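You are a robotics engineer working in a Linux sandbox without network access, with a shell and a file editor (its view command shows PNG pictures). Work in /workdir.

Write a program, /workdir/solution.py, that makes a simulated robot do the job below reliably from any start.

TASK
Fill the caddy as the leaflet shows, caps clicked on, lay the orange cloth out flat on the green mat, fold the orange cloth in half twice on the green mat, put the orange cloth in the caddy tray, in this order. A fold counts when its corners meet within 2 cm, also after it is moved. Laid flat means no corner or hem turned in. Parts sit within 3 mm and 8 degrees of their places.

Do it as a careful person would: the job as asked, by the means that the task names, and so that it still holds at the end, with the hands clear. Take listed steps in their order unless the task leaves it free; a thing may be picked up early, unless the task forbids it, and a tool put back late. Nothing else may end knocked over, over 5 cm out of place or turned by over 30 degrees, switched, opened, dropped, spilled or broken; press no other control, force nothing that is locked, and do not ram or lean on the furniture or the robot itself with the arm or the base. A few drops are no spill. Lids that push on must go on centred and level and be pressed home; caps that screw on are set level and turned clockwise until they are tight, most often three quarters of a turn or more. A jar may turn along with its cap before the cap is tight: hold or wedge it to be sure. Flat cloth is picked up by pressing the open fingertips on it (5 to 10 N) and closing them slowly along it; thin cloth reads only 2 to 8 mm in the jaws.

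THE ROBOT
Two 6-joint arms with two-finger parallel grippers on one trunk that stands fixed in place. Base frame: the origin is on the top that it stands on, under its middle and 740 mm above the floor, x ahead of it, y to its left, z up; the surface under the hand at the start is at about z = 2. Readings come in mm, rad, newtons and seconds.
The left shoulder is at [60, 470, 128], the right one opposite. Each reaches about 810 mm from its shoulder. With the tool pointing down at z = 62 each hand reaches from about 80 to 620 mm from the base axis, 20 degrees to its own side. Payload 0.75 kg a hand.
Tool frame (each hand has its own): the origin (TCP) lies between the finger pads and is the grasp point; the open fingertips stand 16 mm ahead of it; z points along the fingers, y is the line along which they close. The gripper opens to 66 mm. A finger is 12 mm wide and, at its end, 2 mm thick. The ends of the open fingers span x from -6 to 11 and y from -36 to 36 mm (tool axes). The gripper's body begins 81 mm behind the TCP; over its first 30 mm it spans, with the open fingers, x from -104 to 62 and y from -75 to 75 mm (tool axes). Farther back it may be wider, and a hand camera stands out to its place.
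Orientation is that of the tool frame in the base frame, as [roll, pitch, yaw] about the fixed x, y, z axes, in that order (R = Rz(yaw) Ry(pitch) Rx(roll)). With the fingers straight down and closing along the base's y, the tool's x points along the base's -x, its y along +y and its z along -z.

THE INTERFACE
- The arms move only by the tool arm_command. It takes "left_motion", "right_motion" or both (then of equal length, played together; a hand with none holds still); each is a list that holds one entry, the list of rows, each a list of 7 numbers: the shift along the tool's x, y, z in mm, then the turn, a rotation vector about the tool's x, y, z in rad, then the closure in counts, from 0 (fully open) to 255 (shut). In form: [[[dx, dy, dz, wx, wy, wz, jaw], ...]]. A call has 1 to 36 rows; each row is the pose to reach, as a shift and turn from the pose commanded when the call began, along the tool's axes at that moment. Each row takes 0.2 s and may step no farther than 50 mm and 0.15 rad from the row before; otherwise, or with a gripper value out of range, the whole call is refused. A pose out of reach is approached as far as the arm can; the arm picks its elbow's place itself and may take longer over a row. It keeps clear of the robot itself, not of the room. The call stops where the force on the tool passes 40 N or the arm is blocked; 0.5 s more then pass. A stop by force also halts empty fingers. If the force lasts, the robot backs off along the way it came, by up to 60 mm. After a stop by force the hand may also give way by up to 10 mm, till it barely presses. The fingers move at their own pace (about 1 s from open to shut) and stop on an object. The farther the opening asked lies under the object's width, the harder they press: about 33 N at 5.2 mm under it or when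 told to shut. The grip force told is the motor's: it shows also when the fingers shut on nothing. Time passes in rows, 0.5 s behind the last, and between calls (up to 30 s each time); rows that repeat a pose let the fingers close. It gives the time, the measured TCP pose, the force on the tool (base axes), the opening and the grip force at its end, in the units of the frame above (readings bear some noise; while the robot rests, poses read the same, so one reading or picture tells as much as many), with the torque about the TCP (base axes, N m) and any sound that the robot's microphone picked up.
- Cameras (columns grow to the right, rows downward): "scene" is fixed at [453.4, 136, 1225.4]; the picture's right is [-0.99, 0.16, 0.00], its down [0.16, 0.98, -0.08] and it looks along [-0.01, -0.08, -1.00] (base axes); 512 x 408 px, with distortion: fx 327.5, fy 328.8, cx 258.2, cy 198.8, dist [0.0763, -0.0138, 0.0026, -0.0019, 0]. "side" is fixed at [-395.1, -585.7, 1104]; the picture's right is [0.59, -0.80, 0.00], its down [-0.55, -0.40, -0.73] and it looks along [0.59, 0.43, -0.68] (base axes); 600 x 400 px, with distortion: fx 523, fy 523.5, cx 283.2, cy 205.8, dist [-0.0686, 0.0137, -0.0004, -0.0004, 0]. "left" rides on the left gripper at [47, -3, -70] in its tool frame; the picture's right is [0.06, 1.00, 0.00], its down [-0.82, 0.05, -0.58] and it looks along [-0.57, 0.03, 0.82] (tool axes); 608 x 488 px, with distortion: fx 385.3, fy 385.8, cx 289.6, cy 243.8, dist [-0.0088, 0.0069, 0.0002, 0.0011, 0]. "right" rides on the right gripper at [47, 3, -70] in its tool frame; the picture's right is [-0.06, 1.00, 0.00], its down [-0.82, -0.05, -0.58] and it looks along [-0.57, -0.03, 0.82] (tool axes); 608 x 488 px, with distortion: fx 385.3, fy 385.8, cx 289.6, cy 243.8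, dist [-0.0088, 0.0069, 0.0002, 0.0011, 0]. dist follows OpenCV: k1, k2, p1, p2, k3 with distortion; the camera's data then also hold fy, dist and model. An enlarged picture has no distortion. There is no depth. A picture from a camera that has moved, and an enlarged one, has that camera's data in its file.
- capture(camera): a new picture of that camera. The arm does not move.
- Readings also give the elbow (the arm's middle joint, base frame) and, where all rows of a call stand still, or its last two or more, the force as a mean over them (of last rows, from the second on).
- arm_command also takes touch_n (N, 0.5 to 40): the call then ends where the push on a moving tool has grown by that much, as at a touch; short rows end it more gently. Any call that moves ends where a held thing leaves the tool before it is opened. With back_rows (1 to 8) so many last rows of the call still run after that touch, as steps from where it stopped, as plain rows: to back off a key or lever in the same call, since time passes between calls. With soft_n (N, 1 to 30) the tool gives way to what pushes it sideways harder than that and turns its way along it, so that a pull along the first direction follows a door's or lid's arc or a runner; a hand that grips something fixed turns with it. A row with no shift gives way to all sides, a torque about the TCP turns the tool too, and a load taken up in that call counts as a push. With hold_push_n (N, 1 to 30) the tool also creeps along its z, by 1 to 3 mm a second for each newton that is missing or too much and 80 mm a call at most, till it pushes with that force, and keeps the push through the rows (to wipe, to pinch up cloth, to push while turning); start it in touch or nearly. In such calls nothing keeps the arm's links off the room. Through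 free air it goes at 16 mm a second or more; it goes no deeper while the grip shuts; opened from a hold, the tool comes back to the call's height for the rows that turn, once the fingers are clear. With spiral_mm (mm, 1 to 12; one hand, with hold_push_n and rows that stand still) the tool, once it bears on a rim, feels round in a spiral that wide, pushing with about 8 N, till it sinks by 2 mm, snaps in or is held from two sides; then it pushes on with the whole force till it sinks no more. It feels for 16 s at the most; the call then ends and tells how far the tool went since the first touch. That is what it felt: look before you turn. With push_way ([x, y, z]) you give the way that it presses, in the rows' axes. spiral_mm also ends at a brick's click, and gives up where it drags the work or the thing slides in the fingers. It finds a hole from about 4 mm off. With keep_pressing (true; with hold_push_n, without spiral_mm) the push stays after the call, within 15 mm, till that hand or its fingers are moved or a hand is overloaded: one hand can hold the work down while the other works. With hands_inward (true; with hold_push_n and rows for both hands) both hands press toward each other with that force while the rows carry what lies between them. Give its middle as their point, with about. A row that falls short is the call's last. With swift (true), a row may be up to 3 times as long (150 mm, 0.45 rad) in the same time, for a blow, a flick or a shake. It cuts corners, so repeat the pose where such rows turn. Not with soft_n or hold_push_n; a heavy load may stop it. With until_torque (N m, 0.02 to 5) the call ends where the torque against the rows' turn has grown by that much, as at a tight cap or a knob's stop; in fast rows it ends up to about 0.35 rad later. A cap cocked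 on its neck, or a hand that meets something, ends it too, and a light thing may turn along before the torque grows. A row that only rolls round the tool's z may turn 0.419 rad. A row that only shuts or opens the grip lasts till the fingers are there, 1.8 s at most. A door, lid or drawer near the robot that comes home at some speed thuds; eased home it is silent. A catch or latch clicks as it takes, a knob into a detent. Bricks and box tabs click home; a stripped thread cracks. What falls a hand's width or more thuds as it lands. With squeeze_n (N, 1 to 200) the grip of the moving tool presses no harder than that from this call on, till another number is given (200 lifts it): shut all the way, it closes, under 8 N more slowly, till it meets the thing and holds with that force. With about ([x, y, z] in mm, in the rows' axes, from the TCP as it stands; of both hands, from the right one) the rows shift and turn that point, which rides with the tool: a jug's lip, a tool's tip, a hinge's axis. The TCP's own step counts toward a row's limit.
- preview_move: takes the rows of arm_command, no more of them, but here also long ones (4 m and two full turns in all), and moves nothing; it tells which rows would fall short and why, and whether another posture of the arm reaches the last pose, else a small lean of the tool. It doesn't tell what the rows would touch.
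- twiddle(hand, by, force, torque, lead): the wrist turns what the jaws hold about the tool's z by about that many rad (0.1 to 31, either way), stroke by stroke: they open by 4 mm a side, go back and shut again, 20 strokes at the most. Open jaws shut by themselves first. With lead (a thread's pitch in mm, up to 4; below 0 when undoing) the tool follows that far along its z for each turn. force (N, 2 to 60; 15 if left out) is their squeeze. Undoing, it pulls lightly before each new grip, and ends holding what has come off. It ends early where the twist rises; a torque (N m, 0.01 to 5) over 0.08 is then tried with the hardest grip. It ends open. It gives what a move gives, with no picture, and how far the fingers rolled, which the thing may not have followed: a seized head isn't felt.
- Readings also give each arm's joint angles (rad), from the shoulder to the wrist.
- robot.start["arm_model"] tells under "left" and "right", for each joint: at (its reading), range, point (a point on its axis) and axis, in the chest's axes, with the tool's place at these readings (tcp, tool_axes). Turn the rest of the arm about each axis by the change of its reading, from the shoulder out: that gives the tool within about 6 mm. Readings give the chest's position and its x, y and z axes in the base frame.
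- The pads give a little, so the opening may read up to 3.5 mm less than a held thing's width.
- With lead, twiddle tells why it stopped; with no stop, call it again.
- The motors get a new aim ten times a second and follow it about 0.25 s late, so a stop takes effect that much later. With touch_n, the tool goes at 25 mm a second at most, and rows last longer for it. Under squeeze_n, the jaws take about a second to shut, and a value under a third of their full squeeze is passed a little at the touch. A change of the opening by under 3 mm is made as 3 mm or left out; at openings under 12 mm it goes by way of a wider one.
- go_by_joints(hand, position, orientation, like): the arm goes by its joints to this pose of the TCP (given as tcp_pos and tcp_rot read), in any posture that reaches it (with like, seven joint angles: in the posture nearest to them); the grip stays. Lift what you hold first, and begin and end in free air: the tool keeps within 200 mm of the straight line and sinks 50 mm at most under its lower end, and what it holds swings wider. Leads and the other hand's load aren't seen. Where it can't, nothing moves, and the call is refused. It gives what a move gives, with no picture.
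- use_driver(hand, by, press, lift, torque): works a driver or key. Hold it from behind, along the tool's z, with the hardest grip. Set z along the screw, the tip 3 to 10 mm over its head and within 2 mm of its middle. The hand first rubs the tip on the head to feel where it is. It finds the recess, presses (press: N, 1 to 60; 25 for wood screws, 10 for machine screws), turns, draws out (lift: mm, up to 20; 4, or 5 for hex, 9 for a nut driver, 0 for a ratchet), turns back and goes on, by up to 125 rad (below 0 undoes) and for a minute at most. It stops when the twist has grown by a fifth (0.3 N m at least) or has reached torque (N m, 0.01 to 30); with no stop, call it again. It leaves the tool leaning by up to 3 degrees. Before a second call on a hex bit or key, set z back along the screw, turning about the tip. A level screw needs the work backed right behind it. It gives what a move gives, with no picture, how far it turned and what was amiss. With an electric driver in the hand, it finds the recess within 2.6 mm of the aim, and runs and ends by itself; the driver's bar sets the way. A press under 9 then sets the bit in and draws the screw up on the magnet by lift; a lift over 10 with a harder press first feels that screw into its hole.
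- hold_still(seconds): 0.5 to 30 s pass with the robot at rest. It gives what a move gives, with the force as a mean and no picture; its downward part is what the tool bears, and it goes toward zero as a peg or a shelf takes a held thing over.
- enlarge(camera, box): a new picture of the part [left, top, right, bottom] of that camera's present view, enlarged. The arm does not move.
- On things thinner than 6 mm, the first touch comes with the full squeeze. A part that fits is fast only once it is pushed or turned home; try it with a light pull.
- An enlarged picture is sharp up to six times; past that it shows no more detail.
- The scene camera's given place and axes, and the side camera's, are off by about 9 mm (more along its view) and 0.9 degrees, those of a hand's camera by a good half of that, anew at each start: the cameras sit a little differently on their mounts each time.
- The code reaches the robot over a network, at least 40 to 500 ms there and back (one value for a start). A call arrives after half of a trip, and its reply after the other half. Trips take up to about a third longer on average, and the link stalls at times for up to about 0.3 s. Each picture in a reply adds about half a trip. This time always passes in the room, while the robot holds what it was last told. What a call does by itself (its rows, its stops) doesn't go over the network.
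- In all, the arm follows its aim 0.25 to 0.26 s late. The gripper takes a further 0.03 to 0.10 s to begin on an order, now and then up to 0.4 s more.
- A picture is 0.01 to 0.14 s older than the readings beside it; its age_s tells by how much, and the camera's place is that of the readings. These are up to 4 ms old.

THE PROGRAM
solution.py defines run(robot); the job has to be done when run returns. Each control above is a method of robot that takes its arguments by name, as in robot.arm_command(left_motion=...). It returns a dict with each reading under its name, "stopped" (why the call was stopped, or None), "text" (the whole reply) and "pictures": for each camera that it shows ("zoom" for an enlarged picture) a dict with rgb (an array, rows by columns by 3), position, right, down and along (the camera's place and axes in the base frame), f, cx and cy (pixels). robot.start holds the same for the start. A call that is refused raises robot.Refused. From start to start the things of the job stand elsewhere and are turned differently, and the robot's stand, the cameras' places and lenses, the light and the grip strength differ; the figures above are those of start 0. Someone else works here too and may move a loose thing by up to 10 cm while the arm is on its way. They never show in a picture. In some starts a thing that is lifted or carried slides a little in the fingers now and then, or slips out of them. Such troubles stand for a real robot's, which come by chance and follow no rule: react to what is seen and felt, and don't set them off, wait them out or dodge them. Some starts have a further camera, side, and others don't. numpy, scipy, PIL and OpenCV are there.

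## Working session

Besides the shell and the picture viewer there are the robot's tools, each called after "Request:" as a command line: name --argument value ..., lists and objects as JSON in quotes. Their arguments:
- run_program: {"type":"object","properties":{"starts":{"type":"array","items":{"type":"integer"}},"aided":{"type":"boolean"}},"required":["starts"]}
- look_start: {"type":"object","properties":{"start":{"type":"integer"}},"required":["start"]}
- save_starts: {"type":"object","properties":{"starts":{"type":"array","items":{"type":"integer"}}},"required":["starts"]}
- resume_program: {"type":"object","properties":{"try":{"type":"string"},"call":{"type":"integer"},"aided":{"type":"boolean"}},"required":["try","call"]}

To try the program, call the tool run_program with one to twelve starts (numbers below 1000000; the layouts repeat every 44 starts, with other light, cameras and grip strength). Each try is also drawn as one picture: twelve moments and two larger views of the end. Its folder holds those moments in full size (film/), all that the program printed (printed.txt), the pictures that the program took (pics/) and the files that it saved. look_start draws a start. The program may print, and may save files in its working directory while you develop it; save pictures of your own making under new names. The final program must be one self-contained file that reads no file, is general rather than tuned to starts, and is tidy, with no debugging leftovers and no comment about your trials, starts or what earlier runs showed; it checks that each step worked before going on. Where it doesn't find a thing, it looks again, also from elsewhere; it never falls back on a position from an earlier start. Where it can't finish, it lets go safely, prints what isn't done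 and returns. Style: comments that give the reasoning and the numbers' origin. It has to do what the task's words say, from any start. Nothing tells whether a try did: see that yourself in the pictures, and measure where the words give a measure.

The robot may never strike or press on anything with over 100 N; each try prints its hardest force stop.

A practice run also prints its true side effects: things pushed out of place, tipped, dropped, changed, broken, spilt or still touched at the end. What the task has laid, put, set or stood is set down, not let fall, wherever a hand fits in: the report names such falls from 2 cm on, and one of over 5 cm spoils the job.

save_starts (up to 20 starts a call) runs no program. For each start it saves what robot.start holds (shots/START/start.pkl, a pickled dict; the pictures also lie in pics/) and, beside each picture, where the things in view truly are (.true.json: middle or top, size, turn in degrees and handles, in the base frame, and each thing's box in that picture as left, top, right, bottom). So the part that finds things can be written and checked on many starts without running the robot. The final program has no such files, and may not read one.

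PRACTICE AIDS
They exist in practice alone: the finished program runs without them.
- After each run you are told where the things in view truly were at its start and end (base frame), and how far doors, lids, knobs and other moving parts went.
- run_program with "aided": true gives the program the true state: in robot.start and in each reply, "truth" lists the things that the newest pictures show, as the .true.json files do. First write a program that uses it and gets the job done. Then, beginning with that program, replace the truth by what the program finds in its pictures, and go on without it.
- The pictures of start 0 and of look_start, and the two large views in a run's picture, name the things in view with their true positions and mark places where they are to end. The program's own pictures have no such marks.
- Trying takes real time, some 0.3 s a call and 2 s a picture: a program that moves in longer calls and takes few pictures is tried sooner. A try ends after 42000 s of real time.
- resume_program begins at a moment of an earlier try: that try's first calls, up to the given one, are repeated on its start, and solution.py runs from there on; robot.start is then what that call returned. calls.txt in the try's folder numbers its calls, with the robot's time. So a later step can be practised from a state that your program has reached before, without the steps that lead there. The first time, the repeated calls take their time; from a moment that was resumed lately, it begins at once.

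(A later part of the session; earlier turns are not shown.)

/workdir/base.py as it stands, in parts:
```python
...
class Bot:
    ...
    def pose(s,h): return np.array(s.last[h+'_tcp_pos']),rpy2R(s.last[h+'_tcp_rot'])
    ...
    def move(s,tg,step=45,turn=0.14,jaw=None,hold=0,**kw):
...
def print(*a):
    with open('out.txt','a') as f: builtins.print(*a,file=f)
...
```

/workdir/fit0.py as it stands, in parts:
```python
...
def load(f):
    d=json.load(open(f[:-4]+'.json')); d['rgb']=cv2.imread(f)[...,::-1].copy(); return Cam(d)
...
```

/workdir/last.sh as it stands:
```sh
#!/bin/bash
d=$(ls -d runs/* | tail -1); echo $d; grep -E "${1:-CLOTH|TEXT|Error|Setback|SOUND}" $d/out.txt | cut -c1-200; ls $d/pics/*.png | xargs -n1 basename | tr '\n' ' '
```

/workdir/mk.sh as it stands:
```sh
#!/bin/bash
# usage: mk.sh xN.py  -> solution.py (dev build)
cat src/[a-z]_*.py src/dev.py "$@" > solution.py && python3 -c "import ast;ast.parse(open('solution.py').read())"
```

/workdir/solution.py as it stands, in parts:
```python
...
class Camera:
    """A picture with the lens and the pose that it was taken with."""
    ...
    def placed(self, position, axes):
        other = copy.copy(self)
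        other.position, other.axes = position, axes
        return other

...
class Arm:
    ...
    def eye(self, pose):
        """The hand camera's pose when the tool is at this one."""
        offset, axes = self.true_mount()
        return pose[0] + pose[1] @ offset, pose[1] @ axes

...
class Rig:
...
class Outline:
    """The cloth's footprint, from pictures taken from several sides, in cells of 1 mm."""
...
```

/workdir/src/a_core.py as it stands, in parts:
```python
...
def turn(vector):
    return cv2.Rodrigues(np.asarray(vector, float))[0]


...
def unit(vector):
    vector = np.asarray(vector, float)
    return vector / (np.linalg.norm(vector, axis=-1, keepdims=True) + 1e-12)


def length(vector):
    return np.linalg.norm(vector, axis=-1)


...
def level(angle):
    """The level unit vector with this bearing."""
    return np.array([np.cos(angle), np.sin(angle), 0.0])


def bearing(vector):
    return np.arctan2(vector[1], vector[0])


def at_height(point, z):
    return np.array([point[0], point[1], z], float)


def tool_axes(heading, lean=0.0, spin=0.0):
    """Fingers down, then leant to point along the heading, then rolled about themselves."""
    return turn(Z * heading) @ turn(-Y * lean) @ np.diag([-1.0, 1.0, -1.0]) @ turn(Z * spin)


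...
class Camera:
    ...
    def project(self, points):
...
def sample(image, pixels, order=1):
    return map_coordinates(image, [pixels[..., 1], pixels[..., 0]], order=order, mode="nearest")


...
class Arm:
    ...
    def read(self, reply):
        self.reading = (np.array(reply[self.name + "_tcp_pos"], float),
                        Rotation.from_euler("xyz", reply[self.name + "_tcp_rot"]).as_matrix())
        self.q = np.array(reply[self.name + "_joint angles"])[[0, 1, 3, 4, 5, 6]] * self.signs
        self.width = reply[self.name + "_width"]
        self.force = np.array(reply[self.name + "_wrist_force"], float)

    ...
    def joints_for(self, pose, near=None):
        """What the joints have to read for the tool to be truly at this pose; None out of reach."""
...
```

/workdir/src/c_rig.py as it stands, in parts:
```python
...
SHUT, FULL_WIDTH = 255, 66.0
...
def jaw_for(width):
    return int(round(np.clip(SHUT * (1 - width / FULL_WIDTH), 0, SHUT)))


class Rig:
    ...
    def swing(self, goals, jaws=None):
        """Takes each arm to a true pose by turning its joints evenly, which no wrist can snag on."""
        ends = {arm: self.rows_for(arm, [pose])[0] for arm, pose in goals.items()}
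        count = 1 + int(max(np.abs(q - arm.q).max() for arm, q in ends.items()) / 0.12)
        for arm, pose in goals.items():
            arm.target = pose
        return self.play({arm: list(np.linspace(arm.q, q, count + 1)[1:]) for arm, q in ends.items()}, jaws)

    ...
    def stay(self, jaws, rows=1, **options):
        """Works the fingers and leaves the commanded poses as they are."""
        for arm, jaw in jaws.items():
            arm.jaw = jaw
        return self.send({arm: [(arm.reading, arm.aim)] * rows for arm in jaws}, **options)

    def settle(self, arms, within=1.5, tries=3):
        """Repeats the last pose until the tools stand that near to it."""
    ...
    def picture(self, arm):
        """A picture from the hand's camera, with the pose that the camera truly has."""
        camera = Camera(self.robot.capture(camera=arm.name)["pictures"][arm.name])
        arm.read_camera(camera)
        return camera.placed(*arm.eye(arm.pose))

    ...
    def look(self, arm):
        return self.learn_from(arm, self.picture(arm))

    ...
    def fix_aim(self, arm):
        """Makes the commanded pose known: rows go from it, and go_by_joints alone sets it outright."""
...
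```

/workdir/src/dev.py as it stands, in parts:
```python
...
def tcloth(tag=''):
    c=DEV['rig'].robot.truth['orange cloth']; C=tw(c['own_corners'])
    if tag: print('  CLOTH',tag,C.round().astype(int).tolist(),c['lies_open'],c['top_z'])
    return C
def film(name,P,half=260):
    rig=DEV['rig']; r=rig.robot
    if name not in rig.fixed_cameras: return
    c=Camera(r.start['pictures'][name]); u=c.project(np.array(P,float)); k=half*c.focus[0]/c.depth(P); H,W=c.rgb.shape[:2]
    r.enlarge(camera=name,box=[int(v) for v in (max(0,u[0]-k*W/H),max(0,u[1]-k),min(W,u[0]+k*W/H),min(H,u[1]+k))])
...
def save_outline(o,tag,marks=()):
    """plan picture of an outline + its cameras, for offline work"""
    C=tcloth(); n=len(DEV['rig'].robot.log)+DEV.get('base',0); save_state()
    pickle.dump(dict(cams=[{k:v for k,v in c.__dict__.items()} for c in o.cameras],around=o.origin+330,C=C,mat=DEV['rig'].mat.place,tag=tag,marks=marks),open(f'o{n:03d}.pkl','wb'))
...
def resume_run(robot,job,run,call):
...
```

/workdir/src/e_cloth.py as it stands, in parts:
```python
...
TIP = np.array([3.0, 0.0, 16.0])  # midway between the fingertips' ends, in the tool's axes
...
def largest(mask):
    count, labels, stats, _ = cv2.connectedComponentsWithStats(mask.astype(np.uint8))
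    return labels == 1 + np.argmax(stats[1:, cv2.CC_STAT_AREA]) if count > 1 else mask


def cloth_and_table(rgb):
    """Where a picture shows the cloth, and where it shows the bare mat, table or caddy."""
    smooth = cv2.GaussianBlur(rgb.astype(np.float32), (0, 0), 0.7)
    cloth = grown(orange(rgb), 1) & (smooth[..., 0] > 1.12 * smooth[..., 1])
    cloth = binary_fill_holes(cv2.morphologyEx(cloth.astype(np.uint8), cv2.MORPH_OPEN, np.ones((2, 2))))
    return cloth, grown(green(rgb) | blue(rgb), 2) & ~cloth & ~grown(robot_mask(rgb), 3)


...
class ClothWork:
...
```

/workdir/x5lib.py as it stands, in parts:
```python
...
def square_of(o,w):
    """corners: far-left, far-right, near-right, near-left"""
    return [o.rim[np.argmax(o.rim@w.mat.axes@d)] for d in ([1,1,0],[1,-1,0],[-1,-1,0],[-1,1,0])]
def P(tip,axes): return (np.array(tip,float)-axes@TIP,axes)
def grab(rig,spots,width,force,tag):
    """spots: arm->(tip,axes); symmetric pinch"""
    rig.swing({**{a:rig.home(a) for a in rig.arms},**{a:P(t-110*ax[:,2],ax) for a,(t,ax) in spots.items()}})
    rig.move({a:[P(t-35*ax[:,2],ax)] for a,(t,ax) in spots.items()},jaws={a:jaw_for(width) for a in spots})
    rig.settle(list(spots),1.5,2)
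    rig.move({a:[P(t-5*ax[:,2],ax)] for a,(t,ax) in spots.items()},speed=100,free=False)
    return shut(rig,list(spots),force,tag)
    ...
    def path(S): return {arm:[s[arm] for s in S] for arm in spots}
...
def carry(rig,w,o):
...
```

View /workdir/start0/pics/000_scene.png

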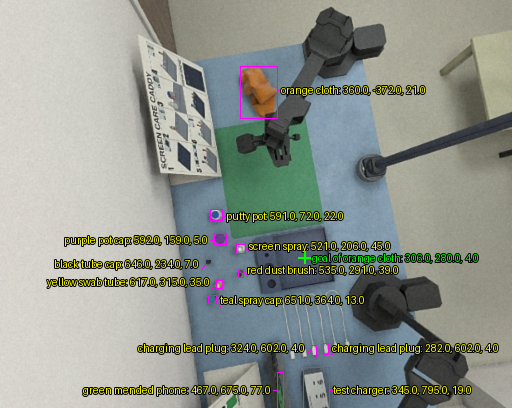

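View /workdir/v/a.png

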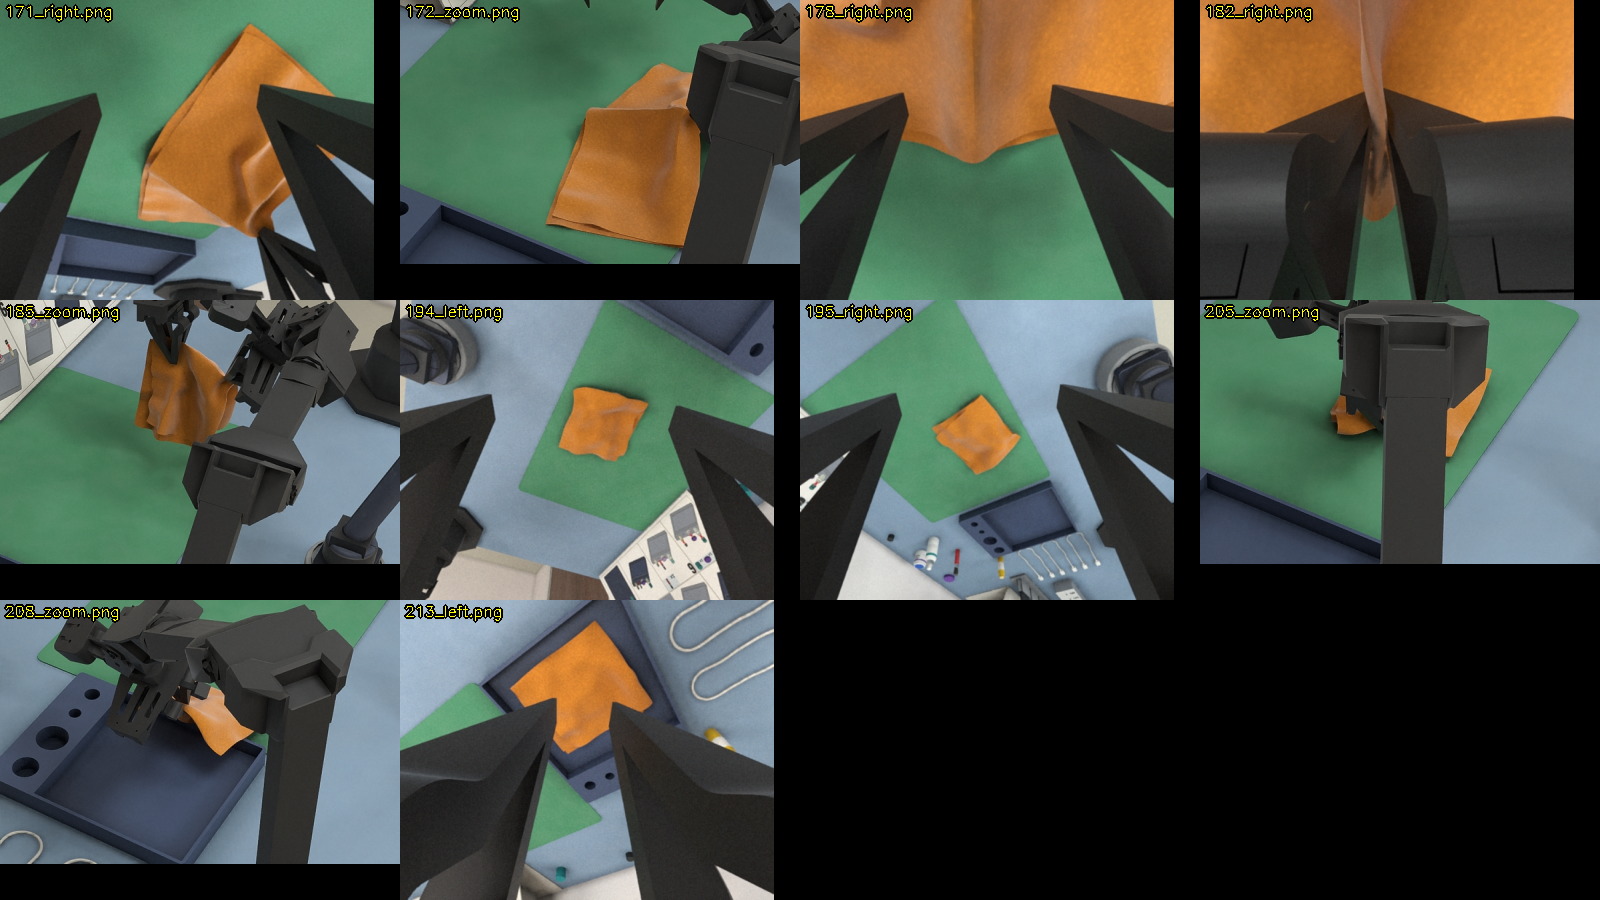

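```bash
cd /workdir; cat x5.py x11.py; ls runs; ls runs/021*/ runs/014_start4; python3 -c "
import json
d=json.load(open('shots/0/pics/000_scene.true.json')) if __import__('os').path.exists('shots/0/pics/000_scene.true.json') else None
print(d if d is None else json.dumps(d)[:3500])"; ls shots/0 shots/0/* | head -20
```

```text
import os
def square_of(o,w):
    """corners: far-left, far-right, near-right, near-left"""
    return [o.rim[np.argmax(o.rim@w.mat.axes@d)] for d in ([1,1,0],[1,-1,0],[-1,-1,0],[-1,1,0])]
def P(tip,axes): return (np.array(tip,float)-axes@TIP,axes)
def grab(rig,spots,width,force,tag):
    """spots: arm->(tip,axes); symmetric pinch"""
    rig.swing({**{a:rig.home(a) for a in rig.arms},**{a:P(t-110*ax[:,2],ax) for a,(t,ax) in spots.items()}})
    rig.move({a:[P(t-35*ax[:,2],ax)] for a,(t,ax) in spots.items()},jaws={a:jaw_for(width) for a in spots})
    rig.settle(list(spots),1.5,2)
    rig.move({a:[P(t-5*ax[:,2],ax)] for a,(t,ax) in spots.items()},speed=100,free=False)
    return shut(rig,list(spots),force,tag)
def shut(rig,arms,force,tag):
    rig.stay({a:a.jaw for a in arms},rows=3,hold_push_n=force)
    rig.stay({a:SHUT for a in arms},rows=7,gradually=True,hold_push_n=force)
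    tcloth(tag+' shut %s'%[a.width for a in arms])
def midfold(rig,w,spots,lead,end,tilt,tag,drop=137):
    mid=np.mean([t for t,_ in spots.values()],0); start=end-(drop+25)*lead
    path={a:[P(t+Z*40,ax),P(t+(start-mid)*0.3+Z*(drop+5),ax),P(t+start-mid+Z*(drop+30),ax)] for a,(t,ax) in spots.items()}
    rig.move(path,speed=120,rest=2,free=False); tcloth(tag+' hang'); film('side',start+Z*60,220)
    R=lambda s:turn(np.cross(Z,lead)*tilt*s)
    path={a:[P(t+end-mid-b*lead+Z*h,R(s)@ax) for b,h,s in((drop*.75,drop*.68,.3),(35,25,.9),(0,8,1))] for a,(t,ax) in spots.items()}
    rig.move(path,speed=100,free=False); tcloth(tag+' laid')
    rig.stay({a:jaw_for(14) for a in spots},rows=3)
    rig.move({a:[P(t+end-mid+25*lead+Z*30,R(1)@ax),P(t+end-mid+40*lead+Z*110,ax)] for a,(t,ax) in spots.items()},speed=100,free=False)
    o=w.look(w.spot); tcloth(tag+' done'); save_outline(o,tag); return o
def job(rig):
    w=ClothWork(rig); L,R=rig.arms; st=DEV['st']
    o=w.look(w.spot); FL,FR,NR,NL=square_of(o,w); M1,M2=(FL+NL)/2,(FR+NR)/2; v=unit(M1-M2); a=bearing(v)
    spots={L:(M1-11*v,tool_axes(a-np.pi,.2)),R:(M2+11*v,tool_axes(a,.2))}
    grab(rig,spots,{4:30,2:24,0:36}[st],7,'f1')
    o=midfold(rig,w,spots,np.cross(Z,v),at_height((225,w.spot[1]),3),0.6,'f1')
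    FL,FR,NR,NL=square_of(o,w); m=(FL+FR+NL+NR)/4; u=unit(FL+FR-NL-NR); a=bearing(u)
    spots={L:(m+Z,tool_axes(a,0))}
    grab(rig,spots,{4:40,2:66,0:40}[st],{4:10,2:10,0:18}[st],'f2')
    o=midfold(rig,w,spots,np.cross(Z,u),at_height((m[0],w.spot[1]+70),4),0.6,'f2')
def run(robot):
    st=DEV['st']=int(os.getcwd().split('start')[-1].split('_')[0].split('/')[0]) if 'start' in os.getcwd() else None
    print(os.getcwd(),list(robot.start))
    if st is None:
        C=np.array([t for t in robot.start['truth'] if t['name']=='orange cloth'][0]['own_corners']); st=DEV['st']=0 if C[0,0]>400 else 4 if C[0,1]>0 else 2
    resume_run(robot,job,f'013_start{st}',{4:104,2:108,0:90}[st])
def job(rig):
    w=ClothWork(rig); L,R=rig.arms
    o=w.look(w.spot); FL,FR,NR,NL=square_of(o,w); C=(NL+NR)/2; M=(FL+FR)/2; u=unit(M-C); a=bearing(u)
    C,M=(o.rim[np.argmin(length(o.rim-p))] for p in (C,M))
    t,ax=sl=(C+12*u+Z,tool_axes(a,.7)); grab(rig,{L:sl},34,6,'C')
    rig.move({L:[P(t+30*Z,ax),P(t+70*Z+14*u,ax)]},speed=80,free=False); tcloth('tent'); print(L.pose[0]+L.pose[1]@TIP)
    sr=(M-36*u+Z,tool_axes(a,-.2))
    rig.swing({R:P(sr[0]+[60,-110,70],tool_axes(a+2.0,.2))}); rig.picture(R); film('side',M,130)
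    rig.swing({R:P(sr[0]+[20,-50,70],sr[1])})
    rig.move({R:[P(sr[0]+[8,0,45],sr[1])]},jaws={R:jaw_for(60)}); rig.settle([R],2,2); rig.picture(R)
    rig.move({R:[P(sr[0]+8*Z,sr[1])]},speed=80); print(R.pose[0]+R.pose[1]@TIP)
    rig.stay({R:SHUT},rows=2); tcloth('M %s'%R.width); rig.picture(R)
    rig.move({R:[P(sr[0]+50*Z,sr[1])],L:[P(t+55*Z+4*u,ax)]},speed=80,free=False); tcloth('level')
    sr=(sr[0],tool_axes(a,-.1))
    o=fold2_lay(rig,w,{L:(t+4*u,ax),R:sr},30); carry(rig,w,o)
def run(robot): resume_run(robot,job,'014_start4',122)
004_start10
005_start0
005_start1
005_start3
005_start7
006_start0
006_start3
007_start0
007_start10
007_start21
007_start34
007_start47
007_start7
008_start0
008_start1
008_start10
008_start11
008_start13
008_start2
008_start3
008_start4
008_start5
008_start6
008_start8
008_start9
009_start0
009_start1
009_start2
009_start3
010_start0
010_start1
010_start2
010_start3
011_start0
011_start1
011_start2
011_start3
011_start4
011_start5
012_start0
012_start1
012_start2
012_start3
012_start4
012_start5
013_start0
013_start1
013_start2
013_start3
013_start4
013_start5
014_start4
015_start4
016_start4
017_start4
018_start4
019_start4
020_start4
021_start4
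runs/014_start4:
calls.txt
film.png
log.pkl
o122.pkl
out.txt
printed.txt
s122.pkl
solution.py

runs/021_start4/:
calls.txt
film.png
log.pkl
o158.pkl
out.txt
printed.txt
s158.pkl
solution.py
{"time_s": 0.0, "things": [{"name": "screen spray", "centre": [521.0, 206.0, 45.0], "size": [30.0, 30.0, 90.0], "yaw": 75.0, "tilt": 0, "foot_top_z": [0.0, 90.0], "box": [236, 244, 245, 253]}, {"name": "putty pot", "centre": [591.0, 72.0, 22.0], "size": [38.0, 38.0, 43.0], "yaw": -143.0, "tilt": 0, "foot_top_z": [0.0, 43.0], "box": [210, 209, 222, 220]}, {"name": "red dust brush", "centre": [535.0, 291.0, 39.0], "size": [15.0, 15.0, 78.0], "yaw": -65.0, "tilt": 0, "foot_top_z": [0.0, 78.0], "box": [238, 269, 243, 277]}, {"name": "yellow swab tube", "centre": [617.0, 315.0, 35.0], "size": [18.0, 18.0, 70.0], "yaw": 80.0, "tilt": 0, "foot_top_z": [0.0, 70.0], "box": [216, 280, 222, 288]}, {"name": "teal spray cap", "centre": [651.0, 364.0, 13.0], "size": [25.0, 25.0, 25.0], "yaw": 139.0, "tilt": 0, "foot_top_z": [0.0, 25.0], "box": [208, 295, 216, 303]}, {"name": "purple pot cap", "centre": [592.0, 159.0, 5.0], "size": [38.0, 38.0, 10.0], "yaw": -45.0, "tilt": 0, "foot_top_z": [0.0, 10.0], "box": [214, 233, 226, 244]}, {"name": "black tube cap", "centre": [646.0, 234.0, 7.0], "size": [19.0, 19.0, 14.0], "yaw": 14.0, "tilt": 0, "foot_top_z": [0.0, 14.0], "box": [205, 259, 211, 265]}, {"name": "orange cloth", "centre": [360.0, -372.0, 21.0], "corners": [[315.0, -261.0, 1.0], [375.0, -459.0, 14.0], [409.0, -458.0, 1.0], [358.0, -261.0, 1.0]], "top_z": 66.0, "own_corners": [[334.0, -402.0, 1.0], [409.0, -458.0, 1.0], [375.0, -459.0, 14.0], [321.0, -250.0, 1.0]], "lies_open": 0.24, "box": [240, 66, 277, 118]}, {"name": "green mat", "top": [374.0, -40.0, 2.0], "size": [416.0, 346.0], "yaw": -90.0},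 {"name": "caddy tray", "top": [306.0, 280.0, 4.0], "size": [192.0, 192.0], "yaw": -90.0}, {"name": "test charger", "centre": [345.0, 795.0, 19.0], "size": [270.0, 64.0, 38.0], "yaw": -90.0, "tilt": 0, "foot_top_z": [0.0, 38.0], "box": [303, 367, 329, 410]}, {"name": "yellow mended phone", "centre": [467.0, 755.0, 77.0], "size": [66.0, 9.0, 138.0], "yaw": -90.0, "tilt": 0, "foot_top_z": [8.0, 146.0]}, {"name": "green mended phone", "centre": [467.0, 675.0, 77.0], "size": [66.0, 9.0, 138.0], "yaw": -90.0, "tilt": 0, "foot_top_z": [8.0, 146.0], "box": [277, 372, 283, 409]}, {"name": "blue mended phone", "centre": [467.0, 835.0, 77.0], "size": [66.0, 9.0, 138.0], "yaw": -90.0, "tilt": 0, "foot_top_z": [8.0, 146.0]}, {"name": "charging lead plug", "centre": [282.0, 602.0, 4.0], "size": [13.0, 8.0, 38.0], "yaw": 0.0, "tilt": 90, "foot_top_z": [0.0, 8.0], "box": [323, 343, 328, 354]}, {"name": "charging lead plug", "centre": [324.0, 602.0, 4.0], "size": [13.0, 8.0, 38.0], "yaw": 0.0, "tilt": 90, "foot_top_z": [0.0, 8.0], "box": [311, 345, 316, 357]}]}
shots/0/start.pkl

shots/0:
pics
start.pkl

shots/0/pics:
000_left.json
000_left.png
000_left.true.json
000_right.json
000_right.png
000_right.true.json
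000_scene.json
000_scene.png
000_scene.true.json
000_side.json
000_side.png
000_side.true.json
```

```bash
cd /workdir; for r in 014 015 016 017 018 020 021; do echo $r; grep -E "CLOTH" runs/${r}_start4/out.txt | cut -c8-170; done; cat x6.py x7.py
```

```text
014
 f1 shut [1.9, 2.1] [[240, 133, 5], [250, -145, 3], [497, -133, 3], [483, 141, 5]] 0.9 19.0
 f1 hang [[379, 144, 34], [381, -130, 41], [397, -128, 41], [385, 145, 34]] 0.1 177.0
 f1 laid [[346, 143, 3], [356, -135, 3], [356, -131, 3], [344, 143, 7]] 0.5 14.0
 f1 done [[346, 143, 3], [355, -135, 3], [356, -132, 4], [344, 141, 7]] 0.51 9.0
 f2 shut [1.5] [[344, 142, 3], [355, -135, 3], [358, -116, 7], [348, 120, 5]] 0.47 29.0
015
 C shut [2.1] [[329, 142, 3], [346, -133, 3], [344, -127, 4], [328, 132, 6]] 0.47 26.0
 tent [[329, 142, 3], [346, -131, 3], [344, -125, 4], [329, 132, 6]] 0.47 31.0
 M shut [2.7] [[342, 128, 3], [352, -123, 3], [374, -84, 3], [347, 108, 5]] 0.44 36.0
 hang [[355, 108, 40], [350, 95, 36], [372, 89, 69], [358, 106, 62]] 0.1 185.0
 laid [[352, 50, 3], [341, 50, 3], [368, 16, 6], [354, 27, 6]] 0.25 33.0
 f2 done [[352, 50, 3], [341, 50, 3], [368, 17, 6], [354, 28, 5]] 0.26 25.0
016
 C shut [2.1] [[333, 141, 3], [348, -135, 3], [348, -132, 4], [332, 139, 7]] 0.48 18.0
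 hang [[323, -58, 34], [322, -72, 34], [331, -84, 41], [334, -51, 37]] 0.11 224.0
 laid [[321, -36, 14], [335, -42, 17], [362, -39, 7], [330, -35, 3]] 0.27 21.0
 f2 done [[321, -37, 14], [335, -43, 16], [361, -40, 7], [330, -35, 3]] 0.27 23.0
017
 before [[346, 143, 3], [355, -135, 3], [356, -132, 4], [344, 141, 7]] 0.51 9.0
 F28 lean 0.0 shut [7.8] [[345, 141, 3], [356, -135, 3], [354, -127, 4], [348, 127, 6]] 0.48 25.0
 before [[345, 141, 3], [356, -135, 3], [357, -127, 3], [349, 128, 6]] 0.5 20.0
 F15 lean 0.6 shut [6.1] [[344, 141, 3], [355, -135, 3], [361, -124, 3], [349, 120, 5]] 0.47 32.0
 before [[344, 141, 3], [355, -135, 3], [365, -127, 3], [352, 124, 5]] 0.49 30.0
 F3 lean 0.6 shut [1.7] [[344, 141, 3], [355, -135, 3], [359, -120, 8], [353, 121, 5]] 0.47 31.0
 after [[344, 141, 3], [355, -135, 3], [370, -121, 3], [355, 123, 5]] 0.49 24.0
018
 C shut [1.9] [[330, 140, 3], [340, -133, 3], [335, -123, 4], [329, 130, 7]] 0.46 27.0
 seeded [[330, 140, 3], [337, -131, 3], [335, -123, 4], [330, 130, 7]] 0.46 34.0
 centre 2.1 [[332, 134, 3], [341, -124, 3], [343, -105, 4], [336, 113, 6]] 0.44 31.0
 hang [[335, -70, 47], [339, -82, 51], [347, -89, 74], [335, -50, 66]] 0.1 205.0
 laid [[339, -18, 7], [347, -26, 3], [367, -7, 6], [328, 3, 3]] 0.23 31.0
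 f2 done [[337, -19, 5], [348, -25, 3], [368, -8, 8], [328, 3, 3]] 0.24 31.0
020
 M 1.9 [[352, 130, 3], [356, -132, 3], [368, -119, 4], [367, 112, 5]] 0.46 25.0
 C shut [0.0] [[354, 121, 3], [357, -127, 3], [369, -115, 4], [366, 107, 5]] 0.44 26.0
 hang [[363, -143, 48], [357, -115, 46], [384, -156, 72], [356, -148, 79]] 0.18 164.0
 laid [[391, -34, 9], [350, -56, 19], [370, -56, 27], [395, -9, 29]] 0.24 59.0
 f2 done [[395, -30, 5], [350, -58, 16], [371, -58, 25], [408, -2, 9]] 0.26 55.0
 spine 6.5 [[403, -38, 3], [352, -66, 16], [370, -68, 31], [410, -5, 7]] 0.26 48.0
 rim [[390, 110, 4], [334, 101, 8], [372, 120, 4], [396, 133, 3]] 0.24 75.0
 in [[387, 203, 5], [339, 207, 6], [375, 223, 8], [394, 225, 5]] 0.26 35.0
 tray [[387, 203, 5], [339, 207, 6], [376, 222, 7], [394, 225, 5]] 0.27 35.0
021
 C shut [7.2] [[335, 142, 3], [345, -134, 3], [344, -129, 4], [333, 133, 7]] 0.47 20.0
 tent [[326, 139, 3], [338, -130, 3], [338, -124, 4], [325, 130, 6]] 0.43 68.0
 M 2.7 [[335, 112, 3], [345, -109, 3], [352, -89, 4], [339, 93, 6]] 0.36 74.0
 level [[343, 98, 3], [353, -95, 3], [357, -75, 3], [345, 77, 4]] 0.33 85.0
 hang [[355, -118, 55], [353, -127, 55], [348, -133, 73], [335, -107, 74]] 0.09 201.0
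 laid [[366, -74, 3], [366, -77, 4], [371, -53, 6], [328, -7, 3]] 0.2 44.0
 f2 done [[367, -74, 3], [368, -78, 3], [373, -57, 6], [328, -7, 3]] 0.25 30.0
 spine 8.2 [[367, -76, 3], [368, -81, 3], [372, -61, 5], [330, -10, 3]] 0.23 25.0
 rim [[370, 107, 3], [368, 103, 4], [371, 125, 4], [324, 146, 3]] 0.22 80.0
 in [[375, 206, 6], [367, 204, 7], [373, 226, 6], [314, 236, 5]] 0.25 26.0
 tray [[375, 206, 6], [367, 204, 7], [373, 225, 6], [314, 237, 5]] 0.27 25.0
def job(rig):
    w=ClothWork(rig); L,R=rig.arms
    o=w.look(w.spot); FL,FR,NR,NL=square_of(o,w); C=(NL+NR)/2; M=(FL+FR)/2; u=unit(M-C); a=bearing(u)
    C=o.rim[np.argmin(length(o.rim-C))]; print('C,M',C,M)
    sl=(C+11*u+Z,tool_axes(a,.55)); sr=(M-14*u+Z,tool_axes(a,-.1))
    grab(rig,{L:sl},30,7,'C')
    rig.move({L:[P(sl[0]+25*Z,sl[1])]},free=False); tcloth('tent')
    rig.swing({R:P(sr[0]+70*Z-120*Y,tool_axes(a+.8,0))}); rig.picture(R)
    rig.move({R:[P(sr[0]+50*Z,sr[1])]},jaws={R:jaw_for(50)}); rig.settle([R]); film('side',M,150);film('scene',M,150)
    rig.move({R:[P(sr[0]+5*Z,sr[1])]},speed=100,free=False); shut(rig,[R],7,'M')
    spots={L:sl,R:sr}; mid=(sl[0]+sr[0])/2; end=at_height((mid[0],-70),4); lead=-Y
    def st(place,tl,tr): return {arm:P(place+t-mid,turn(np.cross(Z,lead)*(tl if arm is L else tr))@ax) for arm,(t,ax) in spots.items()}
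    def path(S): return {arm:[s[arm] for s in S] for arm in spots}
    start=end-155*lead
    rig.move(path([st(mid+50*Z,0,0),st(mid+120*Z,0,.2),st(start+165*Z,0,.5)]),speed=120,rest=2,free=False); tcloth('hang'); film('side',start+60*Z,220)
    rig.move(path([st(end-103*lead+93*Z,0,.5),st(end-35*lead+25*Z,.1,.5),st(end+8*Z,.15,.5)]),speed=100,free=False); tcloth('laid')
    rig.stay({a:jaw_for(16) for a in spots},rows=3)
    rig.move(path([st(end+10*lead+35*Z,.05,.5),st(end+10*lead+110*Z,-.1,.3)]),speed=100,free=False)
    o=w.look(w.spot); tcloth('f2 done'); save_outline(o,'f2')
def run(robot): resume_run(robot,job,'014_start4',122)
def job(rig):
    w=ClothWork(rig); L,R=rig.arms
    o=w.look(w.spot); FL,FR,NR,NL=square_of(o,w); C=(NL+NR)/2; M=(FL+FR)/2; u=unit(M-C); a=bearing(u)
    C=o.rim[np.argmin(length(o.rim-C))]; print('C,M',C,M)
    t,ax=(C+11*u+Z,tool_axes(a,.7))
    grab(rig,{L:(t,ax)},36,7,'C')
    lead=Y; end=at_height((320,140),4); start=end-205*lead; up=tool_axes(a,0)
    T=lambda k:turn(np.cross(Z,lead)*k)
    rig.move({L:[P(t+50*Z,ax),P(t+[30,0,120],tool_axes(a,.4)),P(start+215*Z,T(.55)@up)]},speed=120,rest=3,free=False); tcloth('hang'); film('side',start+100*Z,200); film('scene',start+100*Z,200)
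    rig.move({L:[P(end-140*lead+125*Z,T(.55)@up),P(end-35*lead+25*Z,T(.6)@up),P(end+8*Z,T(.6)@up)]},speed=100,free=False); tcloth('laid')
    rig.stay({L:jaw_for(16)},rows=3)
    rig.move({L:[P(end+20*lead+35*Z,T(.6)@up),P(end+20*lead+110*Z,T(.3)@up)]},speed=100,free=False)
    o=w.look(w.spot); tcloth('f2 done'); save_outline(o,'f2')
def run(robot): resume_run(robot,job,'014_start4',122)
```

```bash
cd /workdir
cat reach.py
cat > x12.py <<'E'
def spread(tag):
    C=tcloth(tag); d=length(C[:,None]-C[None]); print('  SPREAD',tag,round(d.max(),1)); return d.max()
def hang_outline(cam,origin,u):
    a,b=np.meshgrid(np.arange(-170,171.),np.arange(-230,31.),indexing='ij'); pts=origin+a[...,None]*u+b[...,None]*Z
    m=largest(sample(np.pad(cloth_and_table(cam.rgb)[0],1).astype(np.float32),cam.project(pts)+1)>.5)
    return np.c_[a[m],b[m]]
def fold2_air(rig,w,o,y0=0,width=34,shots=True):
    L,R=rig.arms; FL,FR,NR,NL=square_of(o,w); C=(NL+NR)/2; M=(FL+FR)/2; u=unit(M-C); a=bearing(u)
    C=o.rim[np.argmin(length(o.rim-C))]
    t,ax=(C+12*u+Z,tool_axes(a,.6)); grab(rig,{L:(t,ax)},width,7,'C')
    H=at_height((330,y0+50),222); h=-0.5
    rig.move({L:[P(t+50*Z+5*u,ax),P(t+35*u+125*Z,tool_axes(a,.35)),P(t+85*u+215*Z,tool_axes(a,0)),P(H,tool_axes(h,0))]},speed=120,rest=4,free=False); spread('hang1')
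    H=L.pose[0]+L.pose[1]@TIP; Mp=H+90*level(h)-90*Z
    ax=tool_axes(h+np.pi/2,.55); sight=ax@R.mount[1]@unit([0,-np.tan(.2),1]); rig.swing({R:(Mp-20*level(h)-270*sight-ax@R.mount[0],ax)})
    cam=rig.picture(R); rig.picture(L) if shots else 0
    pts=hang_outline(cam,H,level(h)); m=pts[np.argmax(pts@[1,-.2])]; s=pts[np.argmax(pts@[-1,-.2])]; print('  M',m,'S',s,'len',length(m))
    dip=np.arctan2(-m[1],m[0]); h=-np.pi/2; u=level(h); along=np.cos(dip)*u-np.sin(dip)*Z; down=-np.sin(dip)*u-np.cos(dip)*Z
    d=length(m)-14; g=H+d*along+14*down; axr=tool_axes(h+np.pi,.85)
    rig.swing({R:P(g-110*axr[:,2],axr),L:P(H,tool_axes(h,0))},jaws={R:0}); rig.picture(R) if shots else 0
    rig.move({R:[P(g,axr)]},speed=100); rig.settle([R],2.5,1); rig.picture(R) if shots else 0
    rig.stay({R:SHUT},rows=2); spread('M %s'%R.width); film('side',g,170) if shots else 0
    def pair(x,z,tilt,k=1):
        dd=dip*(1-k); mid=at_height((x,y0),z); v=(np.cos(dd)*u-np.sin(dd)*Z)*(d+2)/2; T=turn(np.cross(Z,-X)*tilt)
        return {L:P(mid-v,T@tool_axes(h,.55*k)),R:P(mid+v,T@tool_axes(h+np.pi,.85-.4*k))}
    def path(S): return {arm:[s[arm] for s in S] for arm in rig.arms}
    rig.move(path([pair(380,185,0,.5),pair(480,165,.3)]),speed=110,rest=3,free=False); spread('hang2'); film('side',np.array([480,y0,90]),170) if shots else 0
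    rig.move(path([pair(455,135,.4),pair(350,95,.5),pair(275,25,.5),pair(245,10,.5)]),speed=100,free=False); spread('laid')
    rig.stay({a:jaw_for(18) for a in rig.arms},rows=3)
    rig.move(path([pair(222,32,.5),pair(215,110,.2)]),speed=100,free=False)
    for a in rig.arms: rig.fix_aim(a)
    o=w.look(at_height((310,y0),3)); spread('f2 done'); save_outline(o,'f2'); return o
def job(rig):
    w=ClothWork(rig); o=w.look(w.spot); o=fold2_air(rig,w,o); carry(rig,w,o); spread('end')
def run(robot): resume_run(robot,job,'014_start4',122)
E
./mk.sh x5lib.py x12.py; cat > /tmp/r.py <<'E'
exec(open('reach.py').read())
def chk(n,arm,p):
    q=arm.joints_for(p); print(n,arm.name,None if q is None else q.round(2).tolist())
for y0 in (0,-20):
  H=at_height((330,y0+50),222); h=-.5; chk('H',L,P(H,tool_axes(h,0))); chk('H2',L,P(H,tool_axes(-1.57,0)))
  Mp=H+90*level(h)-90*Z; ax=tool_axes(h+np.pi/2,.55); sight=ax@R.mount[1]@unit([0,-np.tan(.2),1]); p=(Mp-20*level(h)-270*sight-ax@R.mount[0],ax); print(p[0]); chk('view',R,p)
  axr=tool_axes(1.57,.85); g=H+[0,-78,-98]; chk('pre',R,P(g-110*axr[:,2],axr)); chk('g',R,P(g,axr))
  for x,z,t in [(480,165,.3),(455,135,.4),(350,95,.5),(245,10,.5),(215,110,.2)]:
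    T=turn(np.cross(Z,-X)*t); chk((x,z),L,P([x,y0+57,z],T@tool_axes(-1.57,.55))); chk((x,z),R,P([x,y0-57,z],T@tool_axes(1.57,.45)))
E
python3 /tmp/r.py | head -15
```

```text
from off import *
st=pickle.load(open('shots/0/start.pkl','rb')); L,R=Arm('left',st),Arm('right',st)
def P(tip,axes): return (np.array(tip,float)-axes@TIP,axes)
H left [-1.0, 0.59, 0.66, 0.0, 1.89, -0.5]
H2 left [-1.0, 0.59, 0.66, 0.0, 1.89, 0.57]
[ 318.9 -108.7  251.6]
view right [0.91, -0.06, 1.66, 0.1, 1.0, -0.19]
pre right [0.64, -0.04, 1.91, 0.88, 0.9, -1.37]
g right [0.81, 0.22, 1.83, 1.0, 0.66, -1.45]
(480, 165) left [-0.69, 0.42, 1.27, -0.31, 0.9, 1.09]
(480, 165) right [0.73, 0.45, 1.18, 0.18, 1.0, -0.97]
(455, 135) left [-0.75, 0.34, 1.53, -0.26, 0.64, 1.09]
(455, 135) right [0.79, 0.36, 1.45, 0.08, 0.74, -0.92]
(350, 95) left [-0.98, 0.16, 1.96, 0.18, 0.3, 0.58]
(350, 95) right [1.02, 0.19, 1.89, -0.34, 0.44, -0.4]
(245, 10) left [-1.26, 0.24, 2.22, -1.52, -0.23, 2.06]
(245, 10) right [1.29, 0.25, 2.15, -1.15, 0.33, 0.64]
(215, 110) left [-1.2, -0.01, 2.05, -0.06, 0.52, 0.47]
```

```bash
cd /workdir; python3 - <<'E'
s=open('x12.py').read()
s=s.replace("H=at_height((330,y0+50),222)","H=at_height((290,y0+70),222)").replace("np.cross(Z,-X)*tilt","np.cross(Z,X)*tilt")
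s=s.replace("[pair(380,185,0,.5),pair(480,165,.3)]","[pair(240,185,0,.5),pair(180,165,.3)]").replace("np.array([480,y0,90])","np.array([180,y0,90])")
s=s.replace("[pair(455,135,.4),pair(350,95,.5),pair(275,25,.5),pair(245,10,.5)]","[pair(200,135,.4),pair(305,95,.5),pair(380,25,.5),pair(410,10,.5)]")
s=s.replace("[pair(222,32,.5),pair(215,110,.2)]","[pair(433,32,.5),pair(440,110,.2)]").replace("at_height((310,y0),3)","at_height((350,y0),3)")
open('x12.py','w').write(s)
s=open('/tmp/r.py').read().replace("(330,y0+50)","(290,y0+70)").replace("np.cross(Z,-X)","np.cross(Z,X)").replace("[(480,165,.3),(455,135,.4),(350,95,.5),(245,10,.5),(215,110,.2)]","[(180,165,.3),(305,95,.5),(410,10,.5),(433,32,.5),(440,110,.2)]")
open('/tmp/r.py','w').write(s)
E
python3 /tmp/r.py | head -16; ./mk.sh x5lib.py x12.py
```

```text
H left [-1.05, 0.39, 1.0, 0.0, 1.75, -0.55]
H2 left [-1.05, 0.39, 1.0, 0.0, 1.75, 0.52]
[278.9 -88.7 251.6]
view right [1.04, -0.08, 1.68, 0.02, 0.99, -0.03]
pre right [0.76, -0.09, 1.97, 0.86, 0.8, -1.28]
g right [0.92, 0.19, 1.87, 0.99, 0.57, -1.38]
(180, 165) left [-1.05, 0.01, 1.85, -0.61, 0.99, 0.7]
(180, 165) right [1.07, 0.06, 1.76, 0.52, 1.1, -0.62]
(305, 95) left [-0.74, 0.42, 1.57, -0.78, 1.22, 1.0]
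(305, 95) right [0.76, 0.46, 1.47, 0.69, 1.31, -0.91]
(410, 10) left [-0.6, 0.81, 1.17, -0.76, 1.31, 1.08]
(410, 10) right [0.63, 0.85, 1.06, 0.66, 1.4, -1.0]
(433, 32) left [-0.58, 0.85, 1.01, -0.73, 1.41, 1.02]
(433, 32) right [0.6, 0.91, 0.87, 0.65, 1.51, -0.94]
(440, 110) left [-0.63, 0.6, 1.13, -0.58, 1.26, 1.03]
(440, 110) right [0.66, 0.65, 1.01, 0.48, 1.36, -0.94]
```

Request:
resume_program --try "014_start4" --call 122 --aided true

```text
start 4: the program ran to its end; ended at 248 s after 10 calls; force stops 0; side effects: ck cloth is still touched; picture: runs/022_start4/film.png
truly, at the start (base frame, mm): screen spray middle [591.0, 235.0, 45.0], turned 178.0 degrees; putty pot middle [669.0, 275.0, 22.0], turned -3.0 degrees; red dust brush middle [560.0, 317.0, 39.0], turned -81.0 degrees; yellow swab tube middle [461.0, 411.0, 35.0], turned 150.0 degrees; teal spray cap middle [656.0, -19.0, 13.0], turned -50.0 degrees; purple pot cap middle [680.0, 442.0, 5.0], turned -62.0 degrees; black tube cap middle [689.0, 157.0, 7.0], turned 75.0 degrees; orange cloth middle [283.0, -396.0, 15.0], its own corners [[262.0, -416.0, 1.0], [351.0, -465.0, 1.0], [293.0, -464.0, 33.0], [276.0, -298.0, 1.0]], 21% lying open; green mat top [374.0, -40.0, 2.0], turned -90.0 degrees; caddy tray top [306.0, 280.0, 4.0], turned -90.0 degrees; yellow mended phone middle [467.0, 755.0, 77.0], turned -90.0 degrees; green mended phone middle [467.0, 675.0, 77.0], turned -90.0 degrees; test charger middle [345.0, 795.0, 19.0], turned -90.0 degrees; blue mended phone middle [467.0, 835.0, 77.0], turned -90.0 degrees; black mended phone middle [467.0, 595.0, 77.0], turned -90.0 degrees; charging lead plug middle [324.0, 602.0, 4.0], turned 0.0 degrees
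truly, at the end (base frame, mm): screen spray middle [591.0, 235.0, 45.0], turned 178.0 degrees; putty pot middle [669.0, 275.0, 22.0], turned -3.0 degrees; red dust brush middle [560.0, 317.0, 39.0], turned -81.0 degrees; yellow swab tube middle [461.0, 411.0, 35.0], turned 150.0 degrees; teal spray cap middle [656.0, -19.0, 13.0], turned -50.0 degrees; purple pot cap middle [680.0, 442.0, 5.0], turned -62.0 degrees; black tube cap middle [689.0, 157.0, 7.0], turned 75.0 degrees; orange cloth middle [276.0, 2.0, 5.0], its own corners [[329.0, 143.0, 3.0], [340.0, -133.0, 3.0], [338.0, -129.0, 4.0], [327.0, 134.0, 7.0]], 47% lying open; green mat top [374.0, -40.0, 2.0], turned -90.0 degrees; caddy tray top [306.0, 280.0, 4.0], turned -90.0 degrees; care caddy middle [337.0, 280.0, 12.0], turned -90.0 degrees; caddy leaflet middle [646.0, -285.0, 133.0], turned -90.0 degrees
```

```bash
cd /workdir; ./last.sh "CLOTH|TEXT|Error|Setback|SPREAD|  M "
```

```text
runs/022_start4
  CLOTH C shut [7.0] [[336, 142, 3], [347, -134, 3], [345, -130, 4], [334, 133, 7]] 0.47 20.0
    raise Setback("the %s hand cannot reach %s" % (arm.name, pose[0].round()))
<run_path>.Setback: the left hand cannot reach [316.   3. 235.]
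152_right.png 154_left.png 155_right.png 
```

```bash
cd /workdir; cat off.py | head -40; cat > dry.py <<'E'
"""kinematic dry run of solution.py's job(): python3 dry.py RUN CALL"""
import sys,os,types,builtins,pickle
src=open('/workdir/solution.py').read(); G={}; exec(src,G); globals().update(G); G['print']=builtins.print; print=builtins.print
run,call=sys.argv[1],int(sys.argv[2]); os.makedirs('/tmp/dry',exist_ok=True); os.chdir('/tmp/dry')
def load_outline(f):
    d=pickle.load(open(f,'rb')); cams=[]
    for c in d['cams']:
        k=Camera.__new__(Camera); k.__dict__.update(c); cams.append(k)
    return Outline(cams,d['around'])
O=[f'/workdir/runs/{run}/o{call:03d}.pkl']+['/workdir/runs/'+a for a in sys.argv[3:]]
def play(self,plans,jaws=None,free=True,**o):
    for arm,plan in plans.items():
        Q=np.array([arm.q]+list(plan)); st=np.abs(np.diff(Q,axis=0)).max(); arm.q=Q[-1]
        bad=Q[1:,2].min()<.55 or np.abs(Q[1:,4]).min()<.25 or st>.3
        if bad: print('WARN',arm.name,(arm.pose[0]).round(),'elbow %.2f pitch %.2f step %.2f'%(Q[1:,2].min(),np.abs(Q[1:,4]).min(),st))
    return dict(stopped=None,text='')
Rig.play=play; Rig.send=lambda s,*a,**k:dict(stopped=None,text=''); Rig.fix_aim=lambda s,a:None; Rig.settle=lambda *a,**k:None
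Rig.picture=lambda s,a:a.lens.placed(*a.eye(a.pose)); Rig.look=Rig.picture
ClothWork.look=lambda s,a:load_outline(O.pop(0) if len(O)>1 else O[0])
G['film']=lambda *a:None; G['save_outline']=lambda *a:None; G['hang_outline']=lambda *a:np.array([[92.,-92],[-92,-92]])
tc=G['tcloth']; G['tcloth']=lambda tag='':tc('')
G['resume_run'](types.SimpleNamespace(start=pickle.load(open('/workdir/shots/0/start.pkl','rb')),Refused=KeyError),G['job'],run,call)
E
sed -i 's/P(t+35\*u+125\*Z,tool_axes(a,.35)),P(t+85\*u+215\*Z,tool_axes(a,0)),P(H/P(t+30*u+120*Z,tool_axes(a-.2,.35)),P(t+55*u+30*Y+200*Z,tool_axes(a-.4,.1)),P(H/' x12.py; ./mk.sh x5lib.py x12.py; python3 dry.py 014_start4 122 021_start4/o158.pkl
```

```text
# offline helpers
import pickle,glob,sys,time,json,os
exec(''.join(open(f).read() for f in sorted(glob.glob('/workdir/src/[a-z]_*.py'))))
np.set_printoptions(suppress=True,linewidth=200,precision=1)
def pic(f):
    d=json.load(open(f[:-4]+'.json')); d['rgb']=cv2.imread(f)[...,::-1].copy(); return d
class Fake:
    def __init__(s,run):
        st=int(run.split('start')[1]); s.start=pickle.load(open(f'/workdir/shots/{st%44}/start.pkl','rb')); s.log=pickle.load(open(run+'/log.pkl','rb'))
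        s.files=[f for f in sorted(glob.glob(run+'/pics/*.png')) if not os.path.basename(f).startswith('000_')]
        T=json.load(open(f'/workdir/shots/{st%44}/pics/000_scene.true.json')); T=T['things'] if isinstance(T,dict) else T
        s.my=[t for t in T if t['name']=='green mat'][0]['top'][1]
    def shots(s):
        last=s.start; k=0
        for n,l in enumerate(s.log):
            if l['call'] in('capture','enlarge'):
                yield n+1,l['kw']['camera'],l['call'],s.files[k],last,l; k+=1
            else: last=l
def overlay(seen):
    im=seen.camera.rgb[...,::-1].copy(); E,shown,found,px=seen.debug
    for u,s,f in zip(seen.camera.project(E[:,:3]),shown,found):
        if s: cv2.circle(im,tuple((u*8).astype(int).tolist()),8,(0,255,255) if f else (0,0,255),-1,cv2.LINE_AA,3)
    return im
def replay(run,upto=33,verbose=False):
    F=Fake(run); rig=Rig(F); pics={'left':[],'right':[]}; o=[]
    for n,cam,call,f,last,l in F.shots():
        if cam not in pics or call!='capture' or n>upto: continue
        arm=getattr(rig,cam); arm.read(last); c=Camera(pic(f)); arm.read_camera(c); c=c.placed(*arm.eye(arm.pose)); pics[cam].append(c.rgb)
        if not rig.mat:
            rig.caddy=find_caddy(c); seen=Sighting(c,[rig.caddy],0.1,25); rig.mat=find_mat(seen.camera, rig.caddy); rig.mat.loose=8.
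        if cam=='right': rig.mat.loose=.5
        if len(pics[cam])==7: arm.tips=find_tips(arm,pics[cam])
        k=len(arm.sightings); rig.learn_from(arm,c)
        if len(arm.sightings)>k:
            s=arm.sightings[-1][1]; d=s.change[:3]+np.cross(s.change[3:6],arm.pose[0]-s.camera.position); o.append(f'{length(d):.1f}/{s.share:.2f}'.replace('/0.','/.').replace('/1.00',''))
        else: o.append('X')
    rig.surveyed=True
    if verbose: print(run[5:],' '.join(o),'\n    mat',(rig.mat.place-[374,F.my,0])*[1,1,57.3],'rel',rig.mat.own(at_height(rig.caddy.place,0))[:2],((rig.caddy.place[2]-rig.mat.place[2])*57.3).round(2))
    return F,rig
  SPREAD hang1 278.1
  M [ 92. -92.] S [-92. -92.] len 130.10764773832474
  SPREAD M 65.5 278.1
  SPREAD hang2 278.1
  SPREAD laid 278.1
  SPREAD f2 done 278.1
  SPREAD end 278.1
```

```bash
cd /workdir; sed -n '1,2p' x12.py > x13.py; cat >> x13.py <<'E'
def fold2_one(rig,w,o,y0=0,width=34):
    L,R=rig.arms; FL,FR,NR,NL=square_of(o,w); C=(NL+NR)/2; M=(FL+FR)/2; u=unit(M-C); a=bearing(u)
    C=o.rim[np.argmin(length(o.rim-C))]
    t,ax=(C+12*u+Z,tool_axes(a,.6)); grab(rig,{L:(t,ax)},width,7,'C')
    y=y0+40; T=lambda k:turn(np.cross(Z,X)*k)@tool_axes(-np.pi/2,0)
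    rig.move({L:[P(t+50*Z+5*u,ax),P(t+30*u+120*Z,tool_axes(a-.2,.35)),P(t+55*u+30*Y+200*Z,tool_axes(a-.4,.1)),P([160,y,222],T(.1))]},speed=120,rest=4,free=False); spread('hang1')
    rig.move({L:[P([175,y,185],T(.3)),P([300,y,135],T(.5)),P([400,y,30],T(.5)),P([440,y,10],T(.5))]},speed=100,free=False); spread('laid')
    rig.stay({L:jaw_for(18)},rows=3); rig.move({L:[P([460,y,32],T(.4)),P([460,y,110],T(.1))]},speed=100,free=False); rig.fix_aim(L)
    o=w.look(at_height((350,y0),3)); spread('f2 done'); save_outline(o,'f2'); return o
def job(rig):
    w=ClothWork(rig); o=w.look(w.spot); o=fold2_one(rig,w,o)
def run(robot): resume_run(robot,job,'014_start4',122)
E
./mk.sh x5lib.py x13.py; python3 dry.py 014_start4 122; ./mk.sh x5lib.py x12.py
```

```text
  SPREAD hang1 278.1
Traceback (most recent call last):
  File "<string>", line 1209, in resume_run
  File "<string>", line 1275, in job
  File "<string>", line 1271, in fold2_one
  File "<string>", line 679, in move
  File "<string>", line 661, in rows_for
Setback: the left hand cannot reach [370.  37.  83.]
```

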